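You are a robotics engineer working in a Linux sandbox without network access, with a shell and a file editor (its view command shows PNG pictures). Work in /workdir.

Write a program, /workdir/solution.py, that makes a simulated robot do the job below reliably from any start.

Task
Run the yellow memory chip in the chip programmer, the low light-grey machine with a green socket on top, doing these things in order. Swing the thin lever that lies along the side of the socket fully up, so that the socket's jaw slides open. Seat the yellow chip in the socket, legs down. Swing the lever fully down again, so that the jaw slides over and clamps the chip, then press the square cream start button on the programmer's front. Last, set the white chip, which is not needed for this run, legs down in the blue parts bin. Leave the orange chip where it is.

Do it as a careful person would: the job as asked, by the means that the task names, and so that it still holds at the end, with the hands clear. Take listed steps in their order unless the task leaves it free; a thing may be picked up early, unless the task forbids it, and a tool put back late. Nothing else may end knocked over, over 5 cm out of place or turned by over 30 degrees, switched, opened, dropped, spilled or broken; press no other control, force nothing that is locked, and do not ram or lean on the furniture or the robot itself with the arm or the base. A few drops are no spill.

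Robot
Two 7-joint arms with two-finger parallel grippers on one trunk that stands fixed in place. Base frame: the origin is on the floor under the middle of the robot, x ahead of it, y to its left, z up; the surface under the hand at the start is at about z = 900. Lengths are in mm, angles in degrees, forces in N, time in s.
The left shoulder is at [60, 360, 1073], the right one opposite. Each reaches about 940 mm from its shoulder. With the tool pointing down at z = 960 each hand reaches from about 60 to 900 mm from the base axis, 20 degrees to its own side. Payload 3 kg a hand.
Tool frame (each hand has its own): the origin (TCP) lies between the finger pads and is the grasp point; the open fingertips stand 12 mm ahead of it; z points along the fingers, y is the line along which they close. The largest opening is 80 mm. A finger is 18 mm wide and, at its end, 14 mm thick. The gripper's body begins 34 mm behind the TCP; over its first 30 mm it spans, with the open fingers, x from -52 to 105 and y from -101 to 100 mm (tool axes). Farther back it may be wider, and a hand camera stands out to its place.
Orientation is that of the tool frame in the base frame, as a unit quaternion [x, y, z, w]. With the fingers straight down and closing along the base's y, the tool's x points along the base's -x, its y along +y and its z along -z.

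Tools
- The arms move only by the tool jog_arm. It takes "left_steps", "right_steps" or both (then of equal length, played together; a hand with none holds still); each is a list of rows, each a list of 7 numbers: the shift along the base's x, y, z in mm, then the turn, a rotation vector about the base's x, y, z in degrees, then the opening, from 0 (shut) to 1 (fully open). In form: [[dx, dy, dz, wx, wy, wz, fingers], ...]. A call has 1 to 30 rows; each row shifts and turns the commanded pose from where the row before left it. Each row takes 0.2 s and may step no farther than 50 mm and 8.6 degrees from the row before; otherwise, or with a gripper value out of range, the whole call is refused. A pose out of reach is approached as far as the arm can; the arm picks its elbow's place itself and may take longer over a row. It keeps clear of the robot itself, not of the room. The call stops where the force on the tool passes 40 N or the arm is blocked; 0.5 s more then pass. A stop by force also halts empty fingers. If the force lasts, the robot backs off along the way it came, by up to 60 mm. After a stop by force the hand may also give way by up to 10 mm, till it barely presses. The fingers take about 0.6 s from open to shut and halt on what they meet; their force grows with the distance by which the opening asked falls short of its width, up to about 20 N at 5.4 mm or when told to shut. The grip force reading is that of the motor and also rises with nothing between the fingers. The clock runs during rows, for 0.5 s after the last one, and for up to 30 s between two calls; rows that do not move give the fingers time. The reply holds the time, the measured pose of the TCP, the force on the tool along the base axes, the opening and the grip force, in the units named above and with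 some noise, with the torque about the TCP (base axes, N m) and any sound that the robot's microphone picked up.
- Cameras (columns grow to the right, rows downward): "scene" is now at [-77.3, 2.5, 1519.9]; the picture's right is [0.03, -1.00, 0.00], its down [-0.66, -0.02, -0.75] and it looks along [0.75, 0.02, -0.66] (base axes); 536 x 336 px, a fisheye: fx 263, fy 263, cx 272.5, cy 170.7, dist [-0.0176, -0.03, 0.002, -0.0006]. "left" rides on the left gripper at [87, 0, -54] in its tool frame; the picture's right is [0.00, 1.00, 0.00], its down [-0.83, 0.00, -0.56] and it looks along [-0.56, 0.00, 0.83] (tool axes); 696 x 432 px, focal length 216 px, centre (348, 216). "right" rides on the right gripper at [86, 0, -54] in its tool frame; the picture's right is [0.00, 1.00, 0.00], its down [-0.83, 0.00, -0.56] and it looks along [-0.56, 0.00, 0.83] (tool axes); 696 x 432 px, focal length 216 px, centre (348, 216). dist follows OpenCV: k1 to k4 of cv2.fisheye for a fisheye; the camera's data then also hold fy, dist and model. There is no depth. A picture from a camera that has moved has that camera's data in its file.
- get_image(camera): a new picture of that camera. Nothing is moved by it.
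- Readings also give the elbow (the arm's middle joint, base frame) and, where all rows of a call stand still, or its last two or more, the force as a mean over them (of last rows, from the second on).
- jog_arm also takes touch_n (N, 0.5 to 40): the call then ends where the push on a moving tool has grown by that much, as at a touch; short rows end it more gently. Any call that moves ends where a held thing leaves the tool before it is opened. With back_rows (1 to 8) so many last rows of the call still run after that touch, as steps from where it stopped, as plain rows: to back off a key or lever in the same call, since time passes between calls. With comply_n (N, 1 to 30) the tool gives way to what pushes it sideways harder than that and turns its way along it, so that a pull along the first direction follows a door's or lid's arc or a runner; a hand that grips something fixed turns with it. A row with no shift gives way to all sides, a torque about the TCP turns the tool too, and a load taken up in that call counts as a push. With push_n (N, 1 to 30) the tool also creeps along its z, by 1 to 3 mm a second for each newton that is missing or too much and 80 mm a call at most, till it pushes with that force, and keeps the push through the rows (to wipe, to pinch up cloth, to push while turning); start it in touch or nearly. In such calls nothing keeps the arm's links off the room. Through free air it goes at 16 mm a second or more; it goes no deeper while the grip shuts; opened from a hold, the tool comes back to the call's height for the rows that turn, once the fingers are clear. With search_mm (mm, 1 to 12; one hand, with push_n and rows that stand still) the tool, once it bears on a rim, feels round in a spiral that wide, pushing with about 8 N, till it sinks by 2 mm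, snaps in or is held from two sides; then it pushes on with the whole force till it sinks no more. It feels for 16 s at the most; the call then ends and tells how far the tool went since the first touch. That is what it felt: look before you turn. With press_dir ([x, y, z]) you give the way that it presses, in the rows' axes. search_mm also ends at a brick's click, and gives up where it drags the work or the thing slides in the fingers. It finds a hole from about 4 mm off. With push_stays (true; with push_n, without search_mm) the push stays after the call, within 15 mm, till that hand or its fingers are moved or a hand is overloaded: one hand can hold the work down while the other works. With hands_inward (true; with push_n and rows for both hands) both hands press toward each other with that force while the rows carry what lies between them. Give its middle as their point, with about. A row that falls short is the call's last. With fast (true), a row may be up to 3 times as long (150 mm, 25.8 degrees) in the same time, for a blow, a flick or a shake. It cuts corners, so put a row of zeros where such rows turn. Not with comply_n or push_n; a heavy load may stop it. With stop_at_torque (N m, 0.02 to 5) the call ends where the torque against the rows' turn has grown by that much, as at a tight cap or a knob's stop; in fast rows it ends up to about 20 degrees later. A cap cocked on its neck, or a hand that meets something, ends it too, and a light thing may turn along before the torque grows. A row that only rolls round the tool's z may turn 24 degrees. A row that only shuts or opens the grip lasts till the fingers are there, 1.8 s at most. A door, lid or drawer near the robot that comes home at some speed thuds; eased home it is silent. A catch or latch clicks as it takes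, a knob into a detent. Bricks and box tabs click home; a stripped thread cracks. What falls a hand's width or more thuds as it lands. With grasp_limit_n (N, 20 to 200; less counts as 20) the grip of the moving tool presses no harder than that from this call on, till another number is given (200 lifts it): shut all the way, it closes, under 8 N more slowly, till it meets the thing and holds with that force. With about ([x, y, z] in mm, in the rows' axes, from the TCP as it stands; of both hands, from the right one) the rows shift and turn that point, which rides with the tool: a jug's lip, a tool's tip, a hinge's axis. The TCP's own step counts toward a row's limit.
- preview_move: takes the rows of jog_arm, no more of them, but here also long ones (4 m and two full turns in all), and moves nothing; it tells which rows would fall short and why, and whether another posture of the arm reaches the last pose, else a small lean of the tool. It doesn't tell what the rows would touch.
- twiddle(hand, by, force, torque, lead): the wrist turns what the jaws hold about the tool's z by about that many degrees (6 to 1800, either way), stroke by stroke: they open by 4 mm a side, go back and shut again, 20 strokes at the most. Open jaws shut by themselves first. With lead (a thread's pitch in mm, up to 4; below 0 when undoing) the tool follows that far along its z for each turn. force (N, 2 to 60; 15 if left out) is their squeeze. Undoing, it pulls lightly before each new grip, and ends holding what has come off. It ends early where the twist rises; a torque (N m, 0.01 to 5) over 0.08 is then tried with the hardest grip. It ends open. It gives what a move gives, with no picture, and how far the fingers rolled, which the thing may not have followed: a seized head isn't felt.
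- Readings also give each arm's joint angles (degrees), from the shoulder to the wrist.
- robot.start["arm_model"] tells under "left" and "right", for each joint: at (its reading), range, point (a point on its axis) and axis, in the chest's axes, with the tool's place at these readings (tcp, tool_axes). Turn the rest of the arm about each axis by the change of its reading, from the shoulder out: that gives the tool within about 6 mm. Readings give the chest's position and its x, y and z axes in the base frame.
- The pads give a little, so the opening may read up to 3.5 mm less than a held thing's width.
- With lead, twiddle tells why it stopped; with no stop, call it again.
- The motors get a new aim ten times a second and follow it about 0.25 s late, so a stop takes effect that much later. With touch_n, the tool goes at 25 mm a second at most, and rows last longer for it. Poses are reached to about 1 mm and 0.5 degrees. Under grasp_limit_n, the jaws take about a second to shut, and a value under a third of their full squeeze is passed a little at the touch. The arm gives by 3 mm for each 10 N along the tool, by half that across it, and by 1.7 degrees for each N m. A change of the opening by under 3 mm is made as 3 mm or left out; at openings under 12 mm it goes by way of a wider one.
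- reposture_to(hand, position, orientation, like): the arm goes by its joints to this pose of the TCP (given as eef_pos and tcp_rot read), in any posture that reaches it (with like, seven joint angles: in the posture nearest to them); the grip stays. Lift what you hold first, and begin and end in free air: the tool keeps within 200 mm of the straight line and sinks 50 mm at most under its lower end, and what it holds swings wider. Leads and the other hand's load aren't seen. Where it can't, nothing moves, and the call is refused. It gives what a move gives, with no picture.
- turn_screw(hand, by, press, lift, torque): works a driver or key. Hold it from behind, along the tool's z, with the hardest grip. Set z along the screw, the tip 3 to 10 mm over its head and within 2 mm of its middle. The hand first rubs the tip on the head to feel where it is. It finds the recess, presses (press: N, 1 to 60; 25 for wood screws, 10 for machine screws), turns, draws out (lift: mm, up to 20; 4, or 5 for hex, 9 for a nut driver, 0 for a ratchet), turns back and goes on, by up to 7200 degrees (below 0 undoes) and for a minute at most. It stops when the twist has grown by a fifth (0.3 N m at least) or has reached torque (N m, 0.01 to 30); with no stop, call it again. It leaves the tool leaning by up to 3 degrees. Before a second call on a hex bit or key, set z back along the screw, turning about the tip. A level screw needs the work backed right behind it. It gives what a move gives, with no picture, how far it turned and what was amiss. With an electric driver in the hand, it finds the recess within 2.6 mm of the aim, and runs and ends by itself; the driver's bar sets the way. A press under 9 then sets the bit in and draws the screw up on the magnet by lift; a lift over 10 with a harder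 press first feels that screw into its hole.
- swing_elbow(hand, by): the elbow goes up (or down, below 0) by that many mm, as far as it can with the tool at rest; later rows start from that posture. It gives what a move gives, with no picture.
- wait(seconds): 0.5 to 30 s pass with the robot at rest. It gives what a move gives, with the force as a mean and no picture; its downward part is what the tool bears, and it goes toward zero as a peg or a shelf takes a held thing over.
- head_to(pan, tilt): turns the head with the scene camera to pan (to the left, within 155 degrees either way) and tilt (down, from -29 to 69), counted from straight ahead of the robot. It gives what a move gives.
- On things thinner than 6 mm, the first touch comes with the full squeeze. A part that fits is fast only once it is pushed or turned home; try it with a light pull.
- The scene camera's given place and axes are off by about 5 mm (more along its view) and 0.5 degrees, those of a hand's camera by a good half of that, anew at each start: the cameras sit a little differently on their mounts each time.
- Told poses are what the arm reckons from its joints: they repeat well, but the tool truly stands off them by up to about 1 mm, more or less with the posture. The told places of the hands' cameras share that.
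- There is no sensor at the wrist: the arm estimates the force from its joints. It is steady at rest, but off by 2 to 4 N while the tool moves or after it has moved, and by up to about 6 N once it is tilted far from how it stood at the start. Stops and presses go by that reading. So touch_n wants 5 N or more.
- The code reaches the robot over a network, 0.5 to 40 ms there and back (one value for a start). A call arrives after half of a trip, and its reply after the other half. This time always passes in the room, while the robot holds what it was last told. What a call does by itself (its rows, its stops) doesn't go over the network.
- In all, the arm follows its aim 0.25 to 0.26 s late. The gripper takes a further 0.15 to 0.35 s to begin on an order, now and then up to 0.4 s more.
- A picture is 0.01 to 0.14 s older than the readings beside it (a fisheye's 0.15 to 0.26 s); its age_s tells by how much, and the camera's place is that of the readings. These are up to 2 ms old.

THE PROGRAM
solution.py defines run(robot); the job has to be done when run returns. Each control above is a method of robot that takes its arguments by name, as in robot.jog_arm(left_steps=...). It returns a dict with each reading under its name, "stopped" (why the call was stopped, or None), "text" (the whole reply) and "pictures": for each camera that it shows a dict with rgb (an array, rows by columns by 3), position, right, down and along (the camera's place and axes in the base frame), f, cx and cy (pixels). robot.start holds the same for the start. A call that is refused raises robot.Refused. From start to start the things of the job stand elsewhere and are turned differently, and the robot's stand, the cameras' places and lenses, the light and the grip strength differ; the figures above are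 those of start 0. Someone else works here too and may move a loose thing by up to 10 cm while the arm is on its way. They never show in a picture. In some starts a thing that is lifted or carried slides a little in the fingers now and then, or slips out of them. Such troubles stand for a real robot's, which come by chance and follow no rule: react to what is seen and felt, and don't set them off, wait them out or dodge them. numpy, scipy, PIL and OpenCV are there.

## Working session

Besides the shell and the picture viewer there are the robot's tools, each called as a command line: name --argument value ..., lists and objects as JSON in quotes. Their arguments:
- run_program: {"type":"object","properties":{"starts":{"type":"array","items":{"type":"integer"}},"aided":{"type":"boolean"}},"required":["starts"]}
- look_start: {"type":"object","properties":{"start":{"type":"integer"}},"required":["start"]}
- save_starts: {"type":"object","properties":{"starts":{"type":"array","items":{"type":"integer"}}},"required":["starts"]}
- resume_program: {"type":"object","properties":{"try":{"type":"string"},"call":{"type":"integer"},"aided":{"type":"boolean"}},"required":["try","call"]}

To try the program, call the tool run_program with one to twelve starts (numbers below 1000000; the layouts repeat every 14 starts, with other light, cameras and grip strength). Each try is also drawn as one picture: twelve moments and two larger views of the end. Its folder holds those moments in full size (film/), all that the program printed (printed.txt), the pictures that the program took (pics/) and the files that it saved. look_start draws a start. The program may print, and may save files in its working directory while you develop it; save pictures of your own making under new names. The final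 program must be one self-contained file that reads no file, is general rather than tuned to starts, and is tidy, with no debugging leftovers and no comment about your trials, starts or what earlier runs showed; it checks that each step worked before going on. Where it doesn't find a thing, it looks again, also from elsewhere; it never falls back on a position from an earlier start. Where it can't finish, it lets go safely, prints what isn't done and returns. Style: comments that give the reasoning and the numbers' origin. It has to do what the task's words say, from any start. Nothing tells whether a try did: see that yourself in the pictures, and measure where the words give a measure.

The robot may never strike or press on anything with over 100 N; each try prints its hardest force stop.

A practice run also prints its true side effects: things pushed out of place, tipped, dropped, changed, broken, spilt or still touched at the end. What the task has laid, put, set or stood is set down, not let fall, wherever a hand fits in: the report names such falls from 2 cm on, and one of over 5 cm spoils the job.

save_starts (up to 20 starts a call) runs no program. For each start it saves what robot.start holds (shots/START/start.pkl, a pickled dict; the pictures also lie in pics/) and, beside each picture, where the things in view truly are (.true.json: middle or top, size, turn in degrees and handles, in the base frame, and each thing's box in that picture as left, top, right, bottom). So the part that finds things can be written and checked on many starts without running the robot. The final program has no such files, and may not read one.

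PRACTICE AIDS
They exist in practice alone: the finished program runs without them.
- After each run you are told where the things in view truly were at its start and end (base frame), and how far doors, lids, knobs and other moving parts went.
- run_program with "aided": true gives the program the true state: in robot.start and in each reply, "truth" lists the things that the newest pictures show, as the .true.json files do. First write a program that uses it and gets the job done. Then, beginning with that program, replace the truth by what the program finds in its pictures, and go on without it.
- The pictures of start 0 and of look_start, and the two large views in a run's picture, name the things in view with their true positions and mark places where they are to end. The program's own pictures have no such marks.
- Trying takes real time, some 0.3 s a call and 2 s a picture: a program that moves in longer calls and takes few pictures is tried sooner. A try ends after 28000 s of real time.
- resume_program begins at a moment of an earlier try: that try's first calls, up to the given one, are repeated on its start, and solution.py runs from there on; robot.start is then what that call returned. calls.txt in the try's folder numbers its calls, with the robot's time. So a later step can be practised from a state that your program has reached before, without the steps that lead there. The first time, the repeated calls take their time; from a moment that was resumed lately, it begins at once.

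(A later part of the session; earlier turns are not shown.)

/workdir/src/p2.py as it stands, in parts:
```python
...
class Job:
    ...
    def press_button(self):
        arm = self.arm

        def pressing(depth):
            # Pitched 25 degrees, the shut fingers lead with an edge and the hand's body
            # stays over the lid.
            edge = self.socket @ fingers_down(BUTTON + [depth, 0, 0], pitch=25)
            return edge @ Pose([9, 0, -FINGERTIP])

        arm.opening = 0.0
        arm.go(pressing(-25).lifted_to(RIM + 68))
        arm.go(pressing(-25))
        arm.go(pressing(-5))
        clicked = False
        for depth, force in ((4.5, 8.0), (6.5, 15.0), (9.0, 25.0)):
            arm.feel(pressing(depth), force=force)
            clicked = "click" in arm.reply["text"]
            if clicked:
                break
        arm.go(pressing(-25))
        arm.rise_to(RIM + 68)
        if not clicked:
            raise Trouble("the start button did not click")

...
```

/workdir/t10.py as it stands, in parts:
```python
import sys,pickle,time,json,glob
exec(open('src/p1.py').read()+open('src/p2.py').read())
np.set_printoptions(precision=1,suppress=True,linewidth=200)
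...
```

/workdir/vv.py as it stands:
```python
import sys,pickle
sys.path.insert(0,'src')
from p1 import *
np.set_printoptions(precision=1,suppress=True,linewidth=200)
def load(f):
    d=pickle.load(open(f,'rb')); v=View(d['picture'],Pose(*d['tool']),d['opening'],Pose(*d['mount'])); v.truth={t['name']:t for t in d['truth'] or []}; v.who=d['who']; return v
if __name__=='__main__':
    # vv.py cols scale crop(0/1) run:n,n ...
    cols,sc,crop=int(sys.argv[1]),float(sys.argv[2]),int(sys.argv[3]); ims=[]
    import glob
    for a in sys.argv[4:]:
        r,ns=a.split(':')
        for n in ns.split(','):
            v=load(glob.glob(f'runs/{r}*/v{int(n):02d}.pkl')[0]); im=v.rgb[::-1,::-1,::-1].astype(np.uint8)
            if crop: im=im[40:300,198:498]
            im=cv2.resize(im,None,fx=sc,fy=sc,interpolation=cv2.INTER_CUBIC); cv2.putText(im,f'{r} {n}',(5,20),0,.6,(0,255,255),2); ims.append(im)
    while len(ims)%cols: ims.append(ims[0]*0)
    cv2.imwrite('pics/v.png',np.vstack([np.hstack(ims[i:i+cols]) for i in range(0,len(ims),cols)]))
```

View /workdir/pics/v.png

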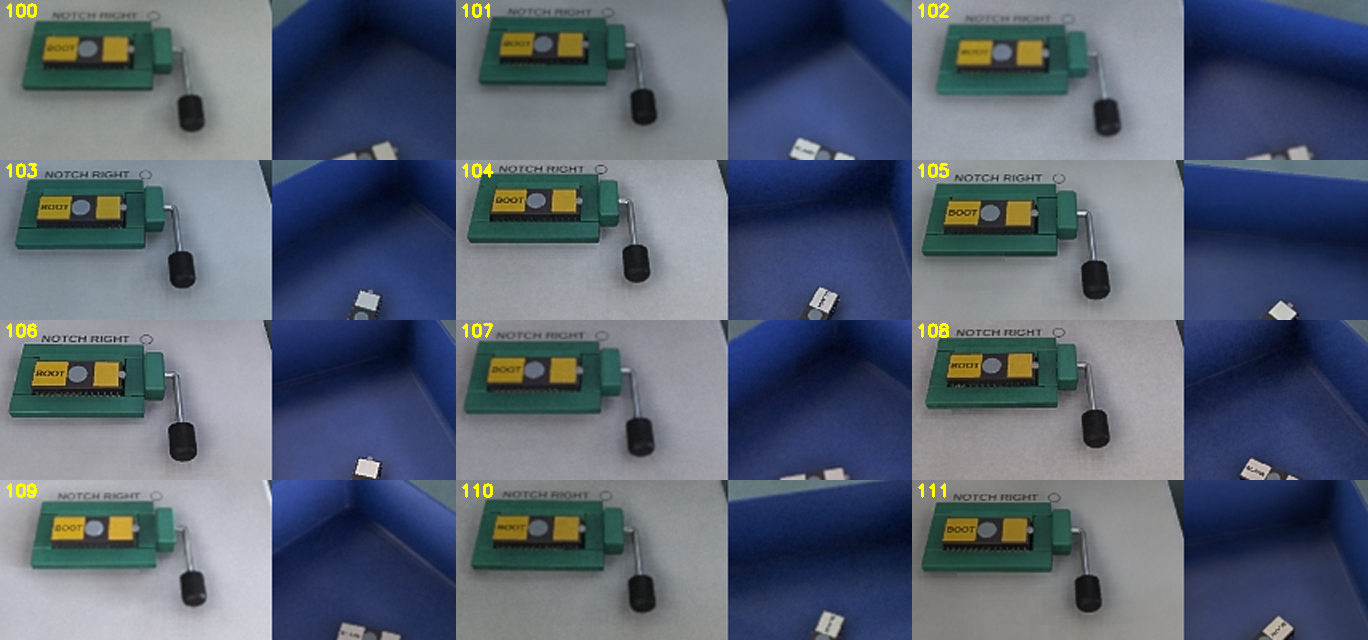

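```bash
cd /workdir && python - <<'E'
s=open('src/p2.py').read()
def rep(a,b):
    global s
    assert s.count(a)==1,(s.count(a),a)
    s=s.replace(a,b)
rep('''        for depth, force in ((4.5, 8.0), (6.5, 15.0), (9.0, 25.0)):''',
'''        # The aim lies beyond the button's 3 mm of travel by what the arm lags and gives.
        for depth, force in ((6.0, 12.0), (8.0, 18.0), (10.0, 25.0)):''')
open('src/p2.py','w').write(s)
E
cat src/t_fake.py src/t_plan.py
```

```text
# ---- practice: open the fingers at chosen moments, to exercise the recovery
import sys as _s
_plan = []
_mv2 = Arm.move
def _fake(self, *t, **k):
    if self.held and _plan:
        who, skip, frac = _plan[0]
        if who in '<'.join(f.name for f in _tb.extract_stack()[::-1] if f.name not in ('go', 'move', 'feel', 'w')):
            if skip: _plan[0] = (who, skip - 1, frac)
            else:
                _plan.pop(0)
                a, b = self.aim, t[0]
                _mv2(self, Pose(a.p + frac * (b.p - a.p), turn(frac * turn_vector(b.R @ a.R.T)) @ a.R), **k)
                self.robot.jog_arm(right_steps=[[0] * 6 + [(self.width + 8) / 80]])
                self.reply = self.robot.jog_arm(right_steps=[[0] * 6 + [0]])
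                _log('  FAKE DROP', who, self.pose.p); self.check_load()
    return _mv2(self, *t, **k)
Arm.move = _fake
_run2 = run
def run(robot):
    key = int(robot.start['right_eef_pos'][0]), int(robot.start['left_eef_pos'][0])
    _plan[:] = PLANS(np.random.default_rng([abs(k) for k in key]))
    print(_plan)
    _run2(robot)

def PLANS(r):
    return [('_fake<insert', int(r.choice([1, 3])), float(r.uniform(0.75, 1.0))), ('_fake<lower_into_bin', 0, float(r.uniform(0.8, 1.0)))]
```

```bash
cd /workdir && cat > src/t_plan.py <<'E'

def PLANS(r):
    y = [('_fake<take<seat', 0), ('_fake<insert', 0), ('_fake<insert', 0), ('_fake<insert', 1), ('_fake<insert', 1), ('_fake<insert', 2)][r.integers(6)]
    w = [('_fake<take<bin', 0), ('_fake<lower_into_bin', 0), ('_fake<lower_into_bin', 0), ('_fake<lower_into_bin', 0), ('_fake<set_down<lower', 1)][r.integers(5)]
    return [(*y, float(r.uniform(0.1, 1.0))), (*w, float(r.uniform(0.1, 1.0)))]
E
cat src/p1.py src/p2.py src/dbg.py src/t_fake.py src/t_plan.py > solution.py
```

```text
(no output)
```

run_program --starts '[0,1,2,3,5,7,9,13]' --aided true

```text
start 0: the program ran to its end; ended at 565 s after 421 calls; force stops 0; side effects: memory chip was dropped, not set down; boot memory chip was let fall 5 cm into its place; picture: runs/019_start0/film.png
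truly, at the start (base frame, mm): boot memory chip middle [363.0, -279.0, 905.0], turned -100.0 degrees; chip socket top [743.0, -671.0, 964.0], turned -135.0 degrees; chip programmer start button middle [645.0, -664.0, 933.0], slid to -0.0 (shut 0.0, open 3.0); blank memory chip middle [658.0, 21.0, 905.0], turned -45.0 degrees; parts bin top [577.0, -169.0, 904.0], turned 12.0 degrees; rechargeable cell middle [261.0, -692.0, 907.0], turned -135.0 degrees; air nozzle middle [343.0, -746.0, 913.0], turned -135.0 degrees; rechargeable cell middle [288.0, -718.0, 907.0], turned -135.0 degrees; test memory chip middle [619.0, -343.0, 905.0], turned -135.0 degrees; cell charger start button middle [525.0, -806.0, 933.0], slid to -0.0 (shut 0.0, open 3.0); air nozzle middle [308.0, -781.0, 913.0], turned -135.0 degrees; chip eraser start button middle [755.0, -463.0, 933.0], slid to -0.0 (shut 0.0, open 3.0); socket jaw middle [749.0, -678.0, 967.0], slid to 4.3 (shut 0.0, open 4.0); cell charger middle [605.0, -816.0, 934.0], turned -45.0 degrees; resistor substrate middle [795.0, -251.0, 909.0], turned -135.0 degrees
truly, at the end (base frame, mm): boot memory chip middle [386.0, -280.0, 905.0], turned -126.0 degrees; blank memory chip middle [658.0, 21.0, 905.0], turned -45.0 degrees; parts bin top [577.0, -169.0, 904.0], turned 12.0 degrees; test memory chip middle [619.0, -343.0, 905.0], turned -135.0 degrees
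truly, parts that move: chip programmer start button slides from 0 (shut) to 3 (open) mm: -0 at the start, -0 to -0 on the way, -0 at the end; cell charger start button slides from 0 (shut) to 3 (open) mm: -0 at the start, -0 to -0 on the way, -0 at the end; chip eraser start button slides from 0 (shut) to 3 (open) mm: -0 at the start, -0 to -0 on the way, -0 at the end; socket jaw slides from 0 (shut) to 4 (open) mm: 4.3 at the start, 0 to 4.3 on the way, 0 at the end; eraser drawer slides from 0 (shut) to 115 (open) mm: 0 at the start, 0 to 0 on the way, 0 at the end; socket lever turns from 0 (shut) to 85 (open) degrees: 85 at the start, 0 to 85 on the way, 0.9 at the end; resistance tester start button slides from 0 (shut) to 3 (open) mm: -0 at the start, -0 to -0 on the way, -0 at the end
[('_fake<take<seat', 0, 0.5643088622881409), ('_fake<lower_into_bin', 0, 0.330332788510463)]
The yellow chip slipped out of the fingers.
Trouble: the yellow chip did not go into the socket
Not done: seat the yellow chip; swing the lever down; press the start button; set the white chip in the bin

start 1: the program ran to its end; ended at 216 s after 153 calls; force stops 0; side effects: memory chip broken; memory chip was dropped, not set down; blank memory chip was let fall 6092 cm into its place; picture: runs/019_start1/film.png
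truly, at the start (base frame, mm): socket lever middle [696.0, -682.0, 972.0], turned to 85.0 degrees (shut 0.0, open 85.0); boot memory chip middle [354.0, -283.0, 905.0], turned -135.0 degrees; chip socket top [743.0, -671.0, 964.0], turned -135.0 degrees; chip programmer start button middle [645.0, -664.0, 933.0], slid to -0.0 (shut 0.0, open 3.0); blank memory chip middle [638.0, 20.0, 905.0], turned -55.0 degrees; parts bin top [593.0, -176.0, 904.0], turned 32.0 degrees; test memory chip middle [619.0, -343.0, 905.0], turned -135.0 degrees; rechargeable cell middle [261.0, -692.0, 907.0], turned -135.0 degrees
truly, at the end (base frame, mm): socket lever middle [696.0, -686.0, 972.0], turned to 84.9 degrees (shut 0.0, open 85.0); boot memory chip middle [741.0, -672.0, 969.0], turned -134.0 degrees; chip socket top [743.0, -674.0, 964.0], turned -134.0 degrees; chip programmer start button middle [645.0, -669.0, 933.0], slid to -0.0 (shut 0.0, open 3.0); blank memory chip middle [32466.0, -20491.0, -59996.0], turned 77.0 degrees; parts bin top [593.0, -176.0, 904.0], turned 32.0 degrees; rechargeable cell middle [261.0, -692.0, 907.0], turned -135.0 degrees; rechargeable cell middle [288.0, -718.0, 907.0], turned -135.0 degrees; air nozzle middle [343.0, -746.0, 913.0], turned -135.0 degrees; air nozzle middle [308.0, -781.0, 913.0], turned -135.0 degrees; circuit board middle [209.0, -802.0, 905.0], turned -135.0 degrees; flux brush middle [283.0, -877.0, 905.0], turned -135.0 degrees; ultrasonic bath start button middle [313.0, -905.0, 933.0], slid to -0.0 (shut 0.0, open 3.0); cell charger start button middle [525.0, -806.0, 933.0], slid to -0.0 (shut 0.0, open 3.0); bath cup middle [418.0, -926.0, 1001.0], turned -45.0 degrees; ultrasonic bath middle [418.0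, -926.0, 954.0], turned -45.0 degrees
truly, parts that move: socket lever turns from 0 (shut) to 85 (open) degrees: 85 at the start, -0 to 85 on the way, 84.9 at the end; chip programmer start button slides from 0 (shut) to 3 (open) mm: -0 at the start, -0 to 3 on the way, -0 at the end; socket jaw slides from 0 (shut) to 4 (open) mm: 4.3 at the start, -0 to 4.3 on the way, 4.3 at the end; chip eraser start button slides from 0 (shut) to 3 (open) mm: -0 at the start, -0 to -0 on the way, -0 at the end; eraser drawer slides from 0 (shut) to 115 (open) mm: 0 at the start, 0 to 0 on the way, 0 at the end; cell charger start button slides from 0 (shut) to 3 (open) mm: -0 at the start, -0 to -0 on the way, -0 at the end; resistance tester start button slides from 0 (shut) to 3 (open) mm: -0 at the start, -0 to -0 on the way, -0 at the end; trim stage start button slides from 0 (shut) to 3 (open) mm: -0 at the start, -0 to -0 on the way, -0 at the end
[('_fake<insert', 1, 0.8462732698107805), ('_fake<lower_into_bin', 0, 0.41211193081077946)]
The yellow chip slipped out of the fingers.
The white chip slipped out of the fingers.
Trouble: the white chip was not found
Not done: set the white chip in the bin

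start 2: the program ran to its end; ended at 263 s after 179 calls; force stops 0; side effects: memory chip was dropped, not set down; blank memory chip was let fall 11 cm into its place; picture: runs/019_start2/film.png
truly, at the start (base frame, mm): socket lever middle [696.0, -682.0, 972.0], turned to 85.0 degrees (shut 0.0, open 85.0); boot memory chip middle [340.0, -277.0, 905.0], turned -18.0 degrees; chip socket top [743.0, -671.0, 964.0], turned -135.0 degrees; chip programmer start button middle [645.0, -664.0, 933.0], slid to -0.0 (shut 0.0, open 3.0); blank memory chip middle [665.0, 33.0, 905.0], turned -124.0 degrees; parts bin top [523.0, -173.0, 904.0], turned 166.0 degrees; circuit board middle [209.0, -802.0, 905.0], turned -135.0 degrees; rechargeable cell middle [261.0, -692.0, 907.0], turned -135.0 degrees; rechargeable cell middle [288.0, -718.0, 907.0], turned -135.0 degrees; air nozzle middle [308.0, -781.0, 913.0], turned -135.0 degrees; air nozzle middle [343.0, -746.0, 913.0], turned -135.0 degrees; ultrasonic bath start button middle [313.0, -905.0, 933.0], slid to -0.0 (shut 0.0, open 3.0); flux brush middle [283.0, -877.0, 905.0], turned -135.0 degrees; sponge middle [110.0, -951.0, 916.0]; bath cup middle [418.0, -926.0, 1001.0], turned -45.0 degrees; ultrasonic bath middle [418.0, -926.0, 954.0], turned -45.0 degrees
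truly, at the end (base frame, mm): 
truly, parts that move: socket lever turns from 0 (shut) to 85 (open) degrees: 85 at the start, -0 to 85 on the way, 84.9 at the end; chip programmer start button slides from 0 (shut) to 3 (open) mm: -0 at the start, -0 to 3 on the way, -0 at the end; ultrasonic bath start button slides from 0 (shut) to 3 (open) mm: -0 at the start, -0 to -0 on the way, -0 at the end; socket jaw slides from 0 (shut) to 4 (open) mm: 4.3 at the start, -0 to 4.3 on the way, 4.3 at the end; chip eraser start button slides from 0 (shut) to 3 (open) mm: -0 at the start, -0 to -0 on the way, -0 at the end; eraser drawer slides from 0 (shut) to 115 (open) mm: 0 at the start, 0 to 0 on the way, 0 at the end; cell charger start button slides from 0 (shut) to 3 (open) mm: -0 at the start, -0 to -0 on the way, -0 at the end; trim stage start button slides from 0 (shut) to 3 (open) mm: -0 at the start, -0 to -0 on the way, -0 at the end
[('_fake<insert', 1, 0.4960143904062848), ('_fake<lower_into_bin', 0, 0.6661235100482861)]
The yellow chip slipped out of the fingers.
The white chip slipped out of the fingers.
Trouble: the white chip was not found
Not done: set the white chip in the bin

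start 3: the program ran to its end; ended at 197 s after 139 calls; force stops 0; side effects: memory chip was dropped, not set down; boot memory chip was let fall 4 cm into its place; blank memory chip was let fall 12 cm into its place; picture: runs/019_start3/film.png
truly, at the start (base frame, mm): socket lever middle [695.0, -682.0, 972.0], turned to 85.0 degrees (shut 0.0, open 85.0); boot memory chip middle [354.0, -283.0, 905.0], turned -135.0 degrees; chip socket top [742.0, -672.0, 964.0], turned -135.0 degrees; chip programmer start button middle [645.0, -665.0, 933.0], slid to -0.0 (shut 0.0, open 3.0); blank memory chip middle [658.0, 21.0, 905.0], turned -45.0 degrees; parts bin top [617.0, -164.0, 904.0], turned -126.0 degrees; circuit board middle [209.0, -803.0, 905.0], turned -135.0 degrees; rechargeable cell middle [261.0, -692.0, 907.0], turned -135.0 degrees; rechargeable cell middle [288.0, -718.0, 907.0], turned -135.0 degrees; air nozzle middle [308.0, -781.0, 913.0], turned -135.0 degrees; air nozzle middle [343.0, -746.0, 913.0], turned -135.0 degrees; ultrasonic bath start button middle [312.0, -905.0, 933.0], slid to -0.0 (shut 0.0, open 3.0); flux brush middle [283.0, -877.0, 905.0], turned -135.0 degrees; sponge middle [110.0, -951.0, 916.0]; bath cup middle [417.0, -926.0, 1001.0], turned -45.0 degrees; ultrasonic bath middle [417.0, -926.0, 954.0], turned -45.0 degrees
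truly, at the end (base frame, mm): 
truly, parts that move: socket lever turns from 0 (shut) to 85 (open) degrees: 85 at the start, -0 to 85 on the way, 84.9 at the end; chip programmer start button slides from 0 (shut) to 3 (open) mm: -0 at the start, -0 to 3 on the way, -0 at the end; ultrasonic bath start button slides from 0 (shut) to 3 (open) mm: -0 at the start, -0 to -0 on the way, -0 at the end; socket jaw slides from 0 (shut) to 4 (open) mm: 4.3 at the start, -0 to 4.3 on the way, 4.3 at the end; chip eraser start button slides from 0 (shut) to 3 (open) mm: -0 at the start, -0 to -0 on the way, -0 at the end; eraser drawer slides from 0 (shut) to 115 (open) mm: 0 at the start, 0 to 0 on the way, 0 at the end; cell charger start button slides from 0 (shut) to 3 (open) mm: -0 at the start, -0 to -0 on the way, -0 at the end; resistance tester start button slides from 0 (shut) to 3 (open) mm: -0 at the start, -0 to -0 on the way, -0 at the end
[('_fake<insert', 2, 0.23787449624329193), ('_fake<lower_into_bin', 0, 0.9890544371845373)]
The yellow chip slipped out of the fingers.
The white chip slipped out of the fingers.
Trouble: the white chip was not found
Not done: set the white chip in the bin

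start 5: the program ran to its end; ended at 109 s after 74 calls; force stops 0; side effects: memory chip was dropped, not set down; boot memory chip was let fall 10 cm into its place; picture: runs/019_start5/film.png
truly, at the start (base frame, mm): socket lever middle [696.0, -682.0, 972.0], turned to 85.0 degrees (shut 0.0, open 85.0); boot memory chip middle [354.0, -283.0, 905.0], turned -135.0 degrees; chip socket top [743.0, -671.0, 964.0], turned -135.0 degrees; chip programmer start button middle [645.0, -664.0, 933.0], slid to -0.0 (shut 0.0, open 3.0); blank memory chip middle [648.0, 28.0, 905.0], turned -1.0 degrees; parts bin top [590.0, -109.0, 904.0], turned 154.0 degrees; circuit board middle [209.0, -802.0, 905.0], turned -135.0 degrees; rechargeable cell middle [261.0, -692.0, 907.0], turned -135.0 degrees; rechargeable cell middle [288.0, -718.0, 907.0], turned -135.0 degrees; air nozzle middle [308.0, -781.0, 913.0], turned -135.0 degrees; air nozzle middle [343.0, -746.0, 913.0], turned -135.0 degrees; ultrasonic bath start button middle [313.0, -905.0, 933.0], slid to -0.0 (shut 0.0, open 3.0); flux brush middle [283.0, -877.0, 905.0], turned -135.0 degrees; bath cup middle [418.0, -926.0, 1001.0], turned -45.0 degrees; sponge middle [110.0, -951.0, 916.0]; ultrasonic bath middle [418.0, -926.0, 954.0], turned -45.0 degrees
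truly, at the end (base frame, mm): socket lever middle [714.0, -702.0, 996.0], turned to 0.0 degrees (shut 0.0, open 85.0); boot memory chip middle [658.0, -576.0, 908.0], turned -162.0 degrees; chip socket top [742.0, -672.0, 964.0], turned -134.0 degrees; chip programmer start button middle [645.0, -666.0, 933.0], slid to -0.0 (shut 0.0, open 3.0); blank memory chip middle [648.0, 28.0, 905.0], turned -1.0 degrees; parts bin top [590.0, -109.0, 904.0], turned 154.0 degrees; rechargeable cell middle [261.0, -692.0, 907.0], turned -135.0 degrees; rechargeable cell middle [288.0, -718.0, 907.0], turned -135.0 degrees; air nozzle middle [343.0, -746.0, 913.0], turned -135.0 degrees; air nozzle middle [308.0, -781.0, 913.0], turned -135.0 degrees; circuit board middle [209.0, -802.0, 905.0], turned -135.0 degrees; flux brush middle [283.0, -877.0, 905.0], turned -135.0 degrees; ultrasonic bath start button middle [313.0, -905.0, 933.0], slid to -0.0 (shut 0.0, open 3.0); bath cup middle [418.0, -926.0, 1001.0], turned -45.0 degrees; cell charger start button middle [525.0, -806.0, 933.0], slid to -0.0 (shut 0.0, open 3.0); ultrasonic bath middle [418.0, -926.0, 954.0], turned -45.0 degrees
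truly, parts that move: socket lever turns from 0 (shut) to 85 (open) degrees: 85 at the start, 0 to 85 on the way, 0 at the end; chip programmer start button slides from 0 (shut) to 3 (open) mm: -0 at the start, -0 to -0 on the way, -0 at the end; ultrasonic bath start button slides from 0 (shut) to 3 (open) mm: -0 at the start, -0 to -0 on the way, -0 at the end; socket jaw slides from 0 (shut) to 4 (open) mm: 4.3 at the start, 0 to 4.3 on the way, 0 at the end; chip eraser start button slides from 0 (shut) to 3 (open) mm: -0 at the start, -0 to -0 on the way, -0 at the end; eraser drawer slides from 0 (shut) to 115 (open) mm: 0 at the start, 0 to 0 on the way, 0 at the end; cell charger start button slides from 0 (shut) to 3 (open) mm: -0 at the start, -0 to -0 on the way, -0 at the end; resistance tester start button slides from 0 (shut) to 3 (open) mm: -0 at the start, -0 to -0 on the way, -0 at the end
[('_fake<insert', 1, 0.6496807801619795), ('_fake<set_down<lower', 1, 0.1694665470322002)]
The yellow chip slipped out of the fingers.
Trouble: the yellow chip was not found
Not done: seat the yellow chip; swing the lever down; press the start button; set the white chip in the bin

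start 7: the program ran to its end; ended at 244 s after 183 calls; force stops 0; side effects: none; picture: runs/019_start7/film.png
truly, at the start (base frame, mm): socket lever middle [695.0, -682.0, 972.0], turned to 85.0 degrees (shut 0.0, open 85.0); boot memory chip middle [354.0, -283.0, 905.0], turned -135.0 degrees; chip socket top [742.0, -672.0, 964.0], turned -135.0 degrees; chip programmer start button middle [645.0, -665.0, 933.0], slid to -0.0 (shut 0.0, open 3.0); blank memory chip middle [652.0, 6.0, 905.0], turned 11.0 degrees; parts bin top [517.0, -227.0, 904.0], turned -82.0 degrees; circuit board middle [209.0, -803.0, 905.0], turned -135.0 degrees; rechargeable cell middle [261.0, -692.0, 907.0], turned -135.0 degrees; rechargeable cell middle [288.0, -718.0, 907.0], turned -135.0 degrees; air nozzle middle [308.0, -781.0, 913.0], turned -135.0 degrees; ultrasonic bath start button middle [312.0, -905.0, 933.0], slid to -0.0 (shut 0.0, open 3.0); air nozzle middle [343.0, -746.0, 913.0], turned -135.0 degrees; flux brush middle [283.0, -877.0, 905.0], turned -135.0 degrees; bath cup middle [417.0, -926.0, 1001.0], turned -45.0 degrees; sponge middle [110.0, -951.0, 916.0]; ultrasonic bath middle [417.0, -926.0, 954.0], turned -45.0 degrees
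truly, at the end (base frame, mm): socket lever middle [696.0, -685.0, 972.0], turned to 84.9 degrees (shut 0.0, open 85.0); boot memory chip middle [742.0, -672.0, 969.0], turned -134.0 degrees; chip socket top [743.0, -673.0, 964.0], turned -134.0 degrees; chip programmer start button middle [645.0, -668.0, 933.0], slid to -0.0 (shut 0.0, open 3.0); blank memory chip middle [516.0, -228.0, 909.0], turned -48.0 degrees; parts bin top [517.0, -227.0, 904.0], turned -81.0 degrees; test memory chip middle [619.0, -343.0, 905.0], turned -135.0 degrees; resistor substrate middle [795.0, -252.0, 909.0], turned -135.0 degrees; chip eraser start button middle [754.0, -463.0, 933.0], slid to -0.0 (shut 0.0, open 3.0); resistor substrate middle [840.0, -206.0, 909.0], turned -135.0 degrees; black work tray top [863.0, -184.0, 903.0], turned -135.0 degrees; eraser drawer middle [840.0, -465.0, 973.0], slid to 0.0 (shut 0.0, open 115.0); resistor substrate middle [885.0, -161.0, 909.0], turned -135.0 degrees; resistance tester start button middle [906.0, -311.0, 933.0], slid to -0.0 (shut 0.0, open 3.0)
truly, parts that move: socket lever turns from 0 (shut) to 85 (open) degrees: 85 at the start, -0 to 85 on the way, 84.9 at the end; chip programmer start button slides from 0 (shut) to 3 (open) mm: -0 at the start, -0 to 3 on the way, -0 at the end; ultrasonic bath start button slides from 0 (shut) to 3 (open) mm: -0 at the start, -0 to -0 on the way, -0 at the end; socket jaw slides from 0 (shut) to 4 (open) mm: 4.3 at the start, -0 to 4.3 on the way, 4.3 at the end; chip eraser start button slides from 0 (shut) to 3 (open) mm: -0 at the start, -0 to -0 on the way, -0 at the end; eraser drawer slides from 0 (shut) to 115 (open) mm: 0 at the start, 0 to 0 on the way, 0 at the end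; cell charger start button slides from 0 (shut) to 3 (open) mm: -0 at the start, -0 to -0 on the way, -0 at the end; resistance tester start button slides from 0 (shut) to 3 (open) mm: -0 at the start, -0 to -0 on the way, -0 at the end
[('_fake<insert', 1, 0.3247543792990165), ('_fake<lower_into_bin', 0, 0.36767828386874546)]
The yellow chip slipped out of the fingers.
The white chip slipped out of the fingers.

start 9: the program ran to its end; ended at 253 s after 182 calls; force stops 0; side effects: none; picture: runs/019_start9/film.png
truly, at the start (base frame, mm): socket lever middle [696.0, -682.0, 972.0], turned to 85.0 degrees (shut 0.0, open 85.0); boot memory chip middle [368.0, -270.0, 905.0], turned 75.0 degrees; chip socket top [743.0, -671.0, 964.0], turned -135.0 degrees; chip programmer start button middle [645.0, -664.0, 933.0], slid to -0.0 (shut 0.0, open 3.0); blank memory chip middle [682.0, 19.0, 905.0], turned -116.0 degrees; parts bin top [540.0, -204.0, 904.0], turned -27.0 degrees; circuit board middle [209.0, -802.0, 905.0], turned -135.0 degrees; rechargeable cell middle [261.0, -692.0, 907.0], turned -135.0 degrees; rechargeable cell middle [288.0, -718.0, 907.0], turned -135.0 degrees; air nozzle middle [308.0, -781.0, 913.0], turned -135.0 degrees; ultrasonic bath start button middle [313.0, -905.0, 933.0], slid to -0.0 (shut 0.0, open 3.0); air nozzle middle [343.0, -746.0, 913.0], turned -135.0 degrees; flux brush middle [283.0, -877.0, 905.0], turned -135.0 degrees; bath cup middle [418.0, -926.0, 1001.0], turned -45.0 degrees; sponge middle [110.0, -951.0, 916.0]; ultrasonic bath middle [418.0, -926.0, 954.0], turned -45.0 degrees
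truly, at the end (base frame, mm): boot memory chip middle [741.0, -673.0, 969.0], turned -134.0 degrees; chip socket top [743.0, -674.0, 964.0], turned -134.0 degrees; blank memory chip middle [539.0, -206.0, 909.0], turned -61.0 degrees; parts bin top [540.0, -204.0, 904.0], turned -27.0 degrees; test memory chip middle [619.0, -343.0, 905.0], turned -135.0 degrees; resistor substrate middle [795.0, -251.0, 909.0], turned -135.0 degrees; resistor substrate middle [840.0, -206.0, 909.0], turned -135.0 degrees; chip eraser start button middle [755.0, -463.0, 933.0], slid to -0.0 (shut 0.0, open 3.0); black work tray top [863.0, -184.0, 903.0], turned -135.0 degrees; resistor substrate middle [885.0, -161.0, 909.0], turned -135.0 degrees; eraser drawer middle [840.0, -465.0, 973.0], slid to 0.0 (shut 0.0, open 115.0)
truly, parts that move: socket lever turns from 0 (shut) to 85 (open) degrees: 85 at the start, -0 to 85 on the way, 84.9 at the end; chip programmer start button slides from 0 (shut) to 3 (open) mm: -0 at the start, -0 to 3 on the way, -0 at the end; ultrasonic bath start button slides from 0 (shut) to 3 (open) mm: -0 at the start, -0 to -0 on the way, -0 at the end; socket jaw slides from 0 (shut) to 4 (open) mm: 4.3 at the start, -0 to 4.3 on the way, 4.3 at the end; chip eraser start button slides from 0 (shut) to 3 (open) mm: -0 at the start, -0 to -0 on the way, -0 at the end; eraser drawer slides from 0 (shut) to 115 (open) mm: 0 at the start, 0 to 0 on the way, 0 at the end; cell charger start button slides from 0 (shut) to 3 (open) mm: -0 at the start, -0 to -0 on the way, -0 at the end; resistance tester start button slides from 0 (shut) to 3 (open) mm: -0 at the start, -0 to -0 on the way, -0 at the end
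[('_fake<insert', 0, 0.6783957415260802), ('_fake<lower_into_bin', 0, 0.11472038422868029)]
The yellow chip slipped out of the fingers.
The white chip slipped out of the fingers.

start 13: the program ran to its end; ended at 262 s after 188 calls; force stops 0; side effects: none; picture: runs/019_start13/film.png
truly, at the start (base frame, mm): socket lever middle [696.0, -682.0, 972.0], turned to 85.0 degrees (shut 0.0, open 85.0); boot memory chip middle [354.0, -283.0, 905.0], turned -135.0 degrees; chip socket top [743.0, -671.0, 964.0], turned -135.0 degrees; chip programmer start button middle [645.0, -664.0, 933.0], slid to -0.0 (shut 0.0, open 3.0); blank memory chip middle [662.0, 10.0, 905.0], turned -177.0 degrees; parts bin top [557.0, -174.0, 904.0], turned -146.0 degrees; circuit board middle [209.0, -802.0, 905.0], turned -135.0 degrees; rechargeable cell middle [261.0, -692.0, 907.0], turned -135.0 degrees; rechargeable cell middle [288.0, -718.0, 907.0], turned -135.0 degrees; air nozzle middle [308.0, -781.0, 913.0], turned -135.0 degrees; air nozzle middle [343.0, -746.0, 913.0], turned -135.0 degrees; ultrasonic bath start button middle [313.0, -905.0, 933.0], slid to -0.0 (shut 0.0, open 3.0); flux brush middle [283.0, -877.0, 905.0], turned -135.0 degrees; sponge middle [110.0, -951.0, 916.0]; bath cup middle [418.0, -926.0, 1001.0], turned -45.0 degrees; ultrasonic bath middle [418.0, -926.0, 954.0], turned -45.0 degrees
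truly, at the end (base frame, mm): boot memory chip middle [741.0, -672.0, 969.0], turned -133.0 degrees; chip socket top [743.0, -674.0, 964.0], turned -133.0 degrees; chip programmer start button middle [645.0, -669.0, 933.0], slid to -0.0 (shut 0.0, open 3.0); blank memory chip middle [559.0, -174.0, 909.0], turned 157.0 degrees; parts bin top [557.0, -174.0, 904.0], turned -146.0 degrees; test memory chip middle [619.0, -343.0, 905.0], turned -135.0 degrees; resistor substrate middle [795.0, -251.0, 909.0], turned -135.0 degrees; resistor substrate middle [840.0, -206.0, 909.0], turned -135.0 degrees; black work tray top [863.0, -184.0, 903.0], turned -135.0 degrees; resistor substrate middle [885.0, -161.0, 909.0], turned -135.0 degrees; chip eraser start button middle [755.0, -463.0, 933.0], slid to -0.0 (shut 0.0, open 3.0); eraser drawer middle [840.0, -465.0, 973.0], slid to 0.0 (shut 0.0, open 115.0); resistor substrate middle [931.0, -116.0, 909.0], turned -135.0 degrees
truly, parts that move: socket lever turns from 0 (shut) to 85 (open) degrees: 85 at the start, 0 to 85 on the way, 84.9 at the end; chip programmer start button slides from 0 (shut) to 3 (open) mm: -0 at the start, -0 to 3 on the way, -0 at the end; ultrasonic bath start button slides from 0 (shut) to 3 (open) mm: -0 at the start, -0 to -0 on the way, -0 at the end; socket jaw slides from 0 (shut) to 4 (open) mm: 4.3 at the start, 0 to 4.3 on the way, 4.3 at the end; chip eraser start button slides from 0 (shut) to 3 (open) mm: -0 at the start, -0 to -0 on the way, -0 at the end; eraser drawer slides from 0 (shut) to 115 (open) mm: 0 at the start, 0 to 0 on the way, 0 at the end; cell charger start button slides from 0 (shut) to 3 (open) mm: -0 at the start, -0 to -0 on the way, -0 at the end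; trim stage start button slides from 0 (shut) to 3 (open) mm: -0 at the start, -0 to -0 on the way, -0 at the end
[('_fake<insert', 1, 0.2995499335147126), ('_fake<set_down<lower', 1, 0.9550437972782077)]
The yellow chip slipped out of the fingers.
The white chip slipped out of the fingers.
```

```bash
cd /workdir && for s in 1 2 3 5; do echo "== $s"; grep -A14 "FAKE DROP" runs/019_start$s/log.txt | grep -E "FAKE|T b|^v" | cut -c1-130; done; echo; echo == 0; grep -A150 "FAKE DROP" runs/019_start0/log.txt | grep -E "FAKE|T boot|> (grasp|take|set_d|measure_c|insert)" | cut -c1-130 | head -40
```

```text
== 1
  FAKE DROP _fake<insert [ 718.7 -649.7 1028.4]
v09 look_from<overview<find<find_chip<seat_y
      T boot  [720.0, -652.0, 969.0] -140.0 0 [964.0, 973.0] in tool [-17.9  -2.8 161.8]
v10 look_from<measure<find<find_chip<seat_ye
      T boot  [720.0, -652.0, 969.0] -140.0 0 [964.0, 973.0] in tool [  2.3  -0.4 135.6]
  FAKE DROP _fake<lower_into_bin [ 619.2  -61.2 1022.4]
v22 look_from<overview<find<find_chip<bin_wh
v23 look_from<overview<find<find_chip<bin_wh
v24 look_from<overview<find<find_chip<bin_wh
v25 look_from<overview<find<find_chip<bin_wh
== 2
  FAKE DROP _fake<insert [ 663.5 -596.4 1019.7]
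v09 look_from<overview<find<find_chip<seat_y
      T boot  [664.0, -596.0, 905.0] -134.0 0 [900.0, 909.0] in tool [  1.7   1.6 223.9]
v10 look_from<measure<find<find_chip<seat_ye
      T boot  [664.0, -596.0, 905.0] -134.0 0 [900.0, 909.0] in tool [  1.8   1.9 133.4]
  FAKE DROP _fake<lower_into_bin [ 568.1 -105.6 1029.8]
v25 look_from<overview<find<find_chip<bin_wh
v26 look_from<overview<find<find_chip<bin_wh
v27 look_from<overview<find<find_chip<bin_wh
v28 look_from<overview<find<find_chip<bin_wh
v29 look_from<overview<find<find_chip<bin_wh
== 3
  FAKE DROP _fake<insert [ 742.1 -671.4 1023.5]
v10 look_from<overview<find<find_chip<seat_y
      T boot  [742.0, -671.0, 969.0] -134.0 0 [964.0, 973.0] in tool [-50.1  -0.2 160.1]
v11 look_from<measure<find<find_chip<seat_ye
      T boot  [742.0, -671.0, 969.0] -134.0 0 [964.0, 973.0] in tool [ -0.3   0.9 133.8]
  FAKE DROP _fake<lower_into_bin [ 615.1 -161.3 1039.1]
v21 look_from<overview<find<find_chip<bin_wh
v22 look_from<overview<find<find_chip<bin_wh
v23 look_from<overview<find<find_chip<bin_wh
v24 look_from<overview<find<find_chip<bin_wh
v25 look_from<overview<find<find_chip<bin_wh
== 5
  FAKE DROP _fake<insert [ 687.3 -619.3 1024.4]
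v09 look_from<overview<find<find_chip<seat_y
      T boot  [658.0, -576.0, 908.0] -162.0 90 [900.0, 916.0] in tool [ 43.7  28.9 221.6]
v10 look_from<overview<find<find_chip<seat_y
v11 look_from<overview<find<find_chip<seat_y

== 0
  FAKE DROP _fake<take<seat [ 362.8 -278.2  969.4]
      T boot  [363.0, -278.0, 905.0] -95.0 0 [900.0, 909.0] in tool [ -1.    1.1 224. ]
      T boot  [363.0, -278.0, 905.0] -95.0 0 [900.0, 909.0] in tool [  0.2   1.9 134.3]
    > measure_chip [ 363.2 -278.2  909.3] yaw -95.1 tilt 0.0
    > grasp_for [ 363.2 -278.2  915.6] yaw -95.1 tilt 0.0
      T boot  [363.0, -278.0, 905.0] -95.0 0 [900.0, 909.0] in tool [-0.6  1.3 74.6]
    > measure_chip [ 362.7 -277.7  909.2] yaw -95.4 tilt 0.0
    > take True
      T boot  [743.0, -674.0, 1019.0] -134.0 0 [1014.0, 1023.0] in tool [ 0.1 -0.3 13.4]
    > insert False
      T boot  [738.0, -677.0, 1020.0] -134.0 1 [1016.0, 1025.0] in tool [-0.4  0.4 14.2]
    > insert False
    > set_down True
      T boot  [382.0, -279.0, 905.0] -125.0 0 [900.0, 909.0] in tool [  1.    0.7 224.8]
      T boot  [382.0, -279.0, 905.0] -125.0 0 [900.0, 909.0] in tool [  0.7   0.7 134. ]
    > measure_chip [ 383.  -279.2  909.3] yaw -125.4 tilt 0.0
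    > grasp_for [ 383.  -279.2  915.6] yaw -125.4 tilt 0.0
      T boot  [382.0, -279.0, 905.0] -125.0 0 [900.0, 909.0] in tool [ 0.1  0.9 74.8]
    > measure_chip [ 382.8 -279.   909.3] yaw -125.3 tilt 0.0
    > take True
      T boot  [737.0, -678.0, 1020.0] -134.0 0 [1016.0, 1025.0] in tool [-1.  -0.  12.8]
    > insert False
      T boot  [738.0, -679.0, 1021.0] -134.0 1 [1016.0, 1026.0] in tool [-0.3 -0.6 12.5]
    > insert False
    > set_down True
      T boot  [383.0, -279.0, 905.0] -125.0 0 [900.0, 909.0] in tool [ -1.2  -1.5 224.7]
      T boot  [383.0, -279.0, 905.0] -125.0 0 [900.0, 909.0] in tool [  0.2  -0.8 134.4]
    > measure_chip [ 383.4 -279.   909.3] yaw -125.5 tilt 0.0
    > grasp_for [ 383.4 -279.   915.6] yaw -125.5 tilt 0.0
      T boot  [383.0, -279.0, 905.0] -125.0 0 [900.0, 909.0] in tool [ 0.6 -0.3 74.7]
    > measure_chip [ 383.1 -278.9  909.3] yaw -125.6 tilt 0.0
    > take True
      T boot  [735.0, -678.0, 1019.0] -134.0 0 [1015.0, 1024.0] in tool [ 0.4 -0.2 13. ]
```

```bash
cd /workdir && grep -A150 "FAKE DROP" runs/019_start0/log.txt | grep -E "insert|measure_held|measure_socket|T chip|T lever" | cut -c1-150 | sed -e 's/<seat_yellow//' -e 's/j7.*//' | head -34; python vv.py 3 1.5 1 019_start0:12,13,17 019_start2:25 019_start3:21 019_start5:9
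```

```text
      T lever 0.0
  m t86.0 _fake<insert [ 585.8 -518.8 1010. ] err [ 0.4 -0.7  0. ] 0.4 F [0.5 0.7 0.3] w 14.6 
  m t88.3 _fake<insert [ 1.5 -0.3 63.3] err [ 0.9 -1.1 -0.4] 0.4 F [ 0.9  0.3 -0.2] w 14.6 
  m t89.0 _fake<travel<look_at_socket<insert [ 1.2 -0.4 63.4] err [ 0.7 -1.  -0.3] 0.4 F [ 1.   0.5 -0.1] w 14.6 
v12 look_at_socket<insert
      T lever 0.0
      T chip socket [742.0, -672.0, 964.0] -135.0
    > measure_socket [ 737.1 -677.8  968.9] yaw -44.6 tilt 0.0
    > measure_held [ 0.6 -0.   8.2] yaw 0.1 tilt 1.0
  m t91.3 _fake<insert [ 0.7  0.8 27.1] err [ 0.2 -0.8  0.2] 0.1 F [1.3 1.6 1.4] w 14.6 
  m t93.0 _fake<<genexpr><insert [ 0.5  1.5 20.5] err [ 0.9 -1.  -0.6] 0.0 F [2.3 1.3 1.1] w 14.6 
  m t94.5 _fake<<genexpr><insert [ 0.1  1.3 20.5] err [ 1.1 -1.   2.5] 0.0 F [2.6 1.9 2.8] w 14.6 
  m t95.4 _fake<rise_to<insert [ 0.6  1.5 68.1] err [ 0.4 -0.2  0. ] 0.0 F [2.2 1.4 0.6] w 14.6 
    > insert False
  m t96.3 _fake<travel<look_at_socket<insert [ 0.3  1.5 64.9] err [ 0.7  0.3 -0.7] 0.2 F [ 0.8  1.2 -0.3] w 14.6 
v13 look_at_socket<insert
      T lever 0.0
      T chip socket [742.0, -672.0, 964.0] -135.0
    > measure_socket [ 736.8 -678.   969.3] yaw -44.4 tilt 0.0
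    > measure_held [-0.1  0.   8.8] yaw 0.0 tilt 1.2
  m t99.2 _fake<insert [ 0.1 -0.4 25.7] err [-0.6 -0.8 -1.7] 0.4 F [ 1.5  1.8 -0.6] w 14.6 
  m t101.3 _fake<<genexpr><insert [ 0.5  1.3 23.3] err [ 0.3 -0.7 -0.3] 0.4 F [ 2.1  1.3 -0.2] w 14.6 
  m t103.1 _fake<<genexpr><insert [-0.4  1.8 19.7] err [0.9 0.4 1.5] 0.4 F [2.5 0.6 2.6] w 14.6 
  m t104.0 _fake<rise_to<insert [-0.7  1.  67.4] err [-0.8 -0.3 -0.3] 0.0 F [1.1 1.8 0.5] w 14.6 
    > insert False
      T lever 0.0
  m t139.0 _fake<insert [ 579.6 -525.7 1010. ] err [ 0.2 -1.3  0. ] 0.3 F [0.9 0.7 1.7] w 14.6 
  m t141.3 _fake<insert [ 0.3 -0.9 63.1] err [-0.2 -0.6 -0.5] 0.3 F [ 1.7  0.5 -1.2] w 14.6 
  m t142.0 _fake<travel<look_at_socket<insert [ 0.2 -0.8 63.5] err [-0.2 -0.4 -0.1] 0.3 F [ 1.9  0.4 -0.9] w 14.6 
v17 look_at_socket<insert
      T lever 0.0
      T chip socket [742.0, -672.0, 964.0] -135.0
    > measure_socket [ 736.7 -677.9  969.3] yaw -44.6 tilt 0.0
    > measure_held [-0.1  0.   7. ] yaw 0.1 tilt 0.8
```

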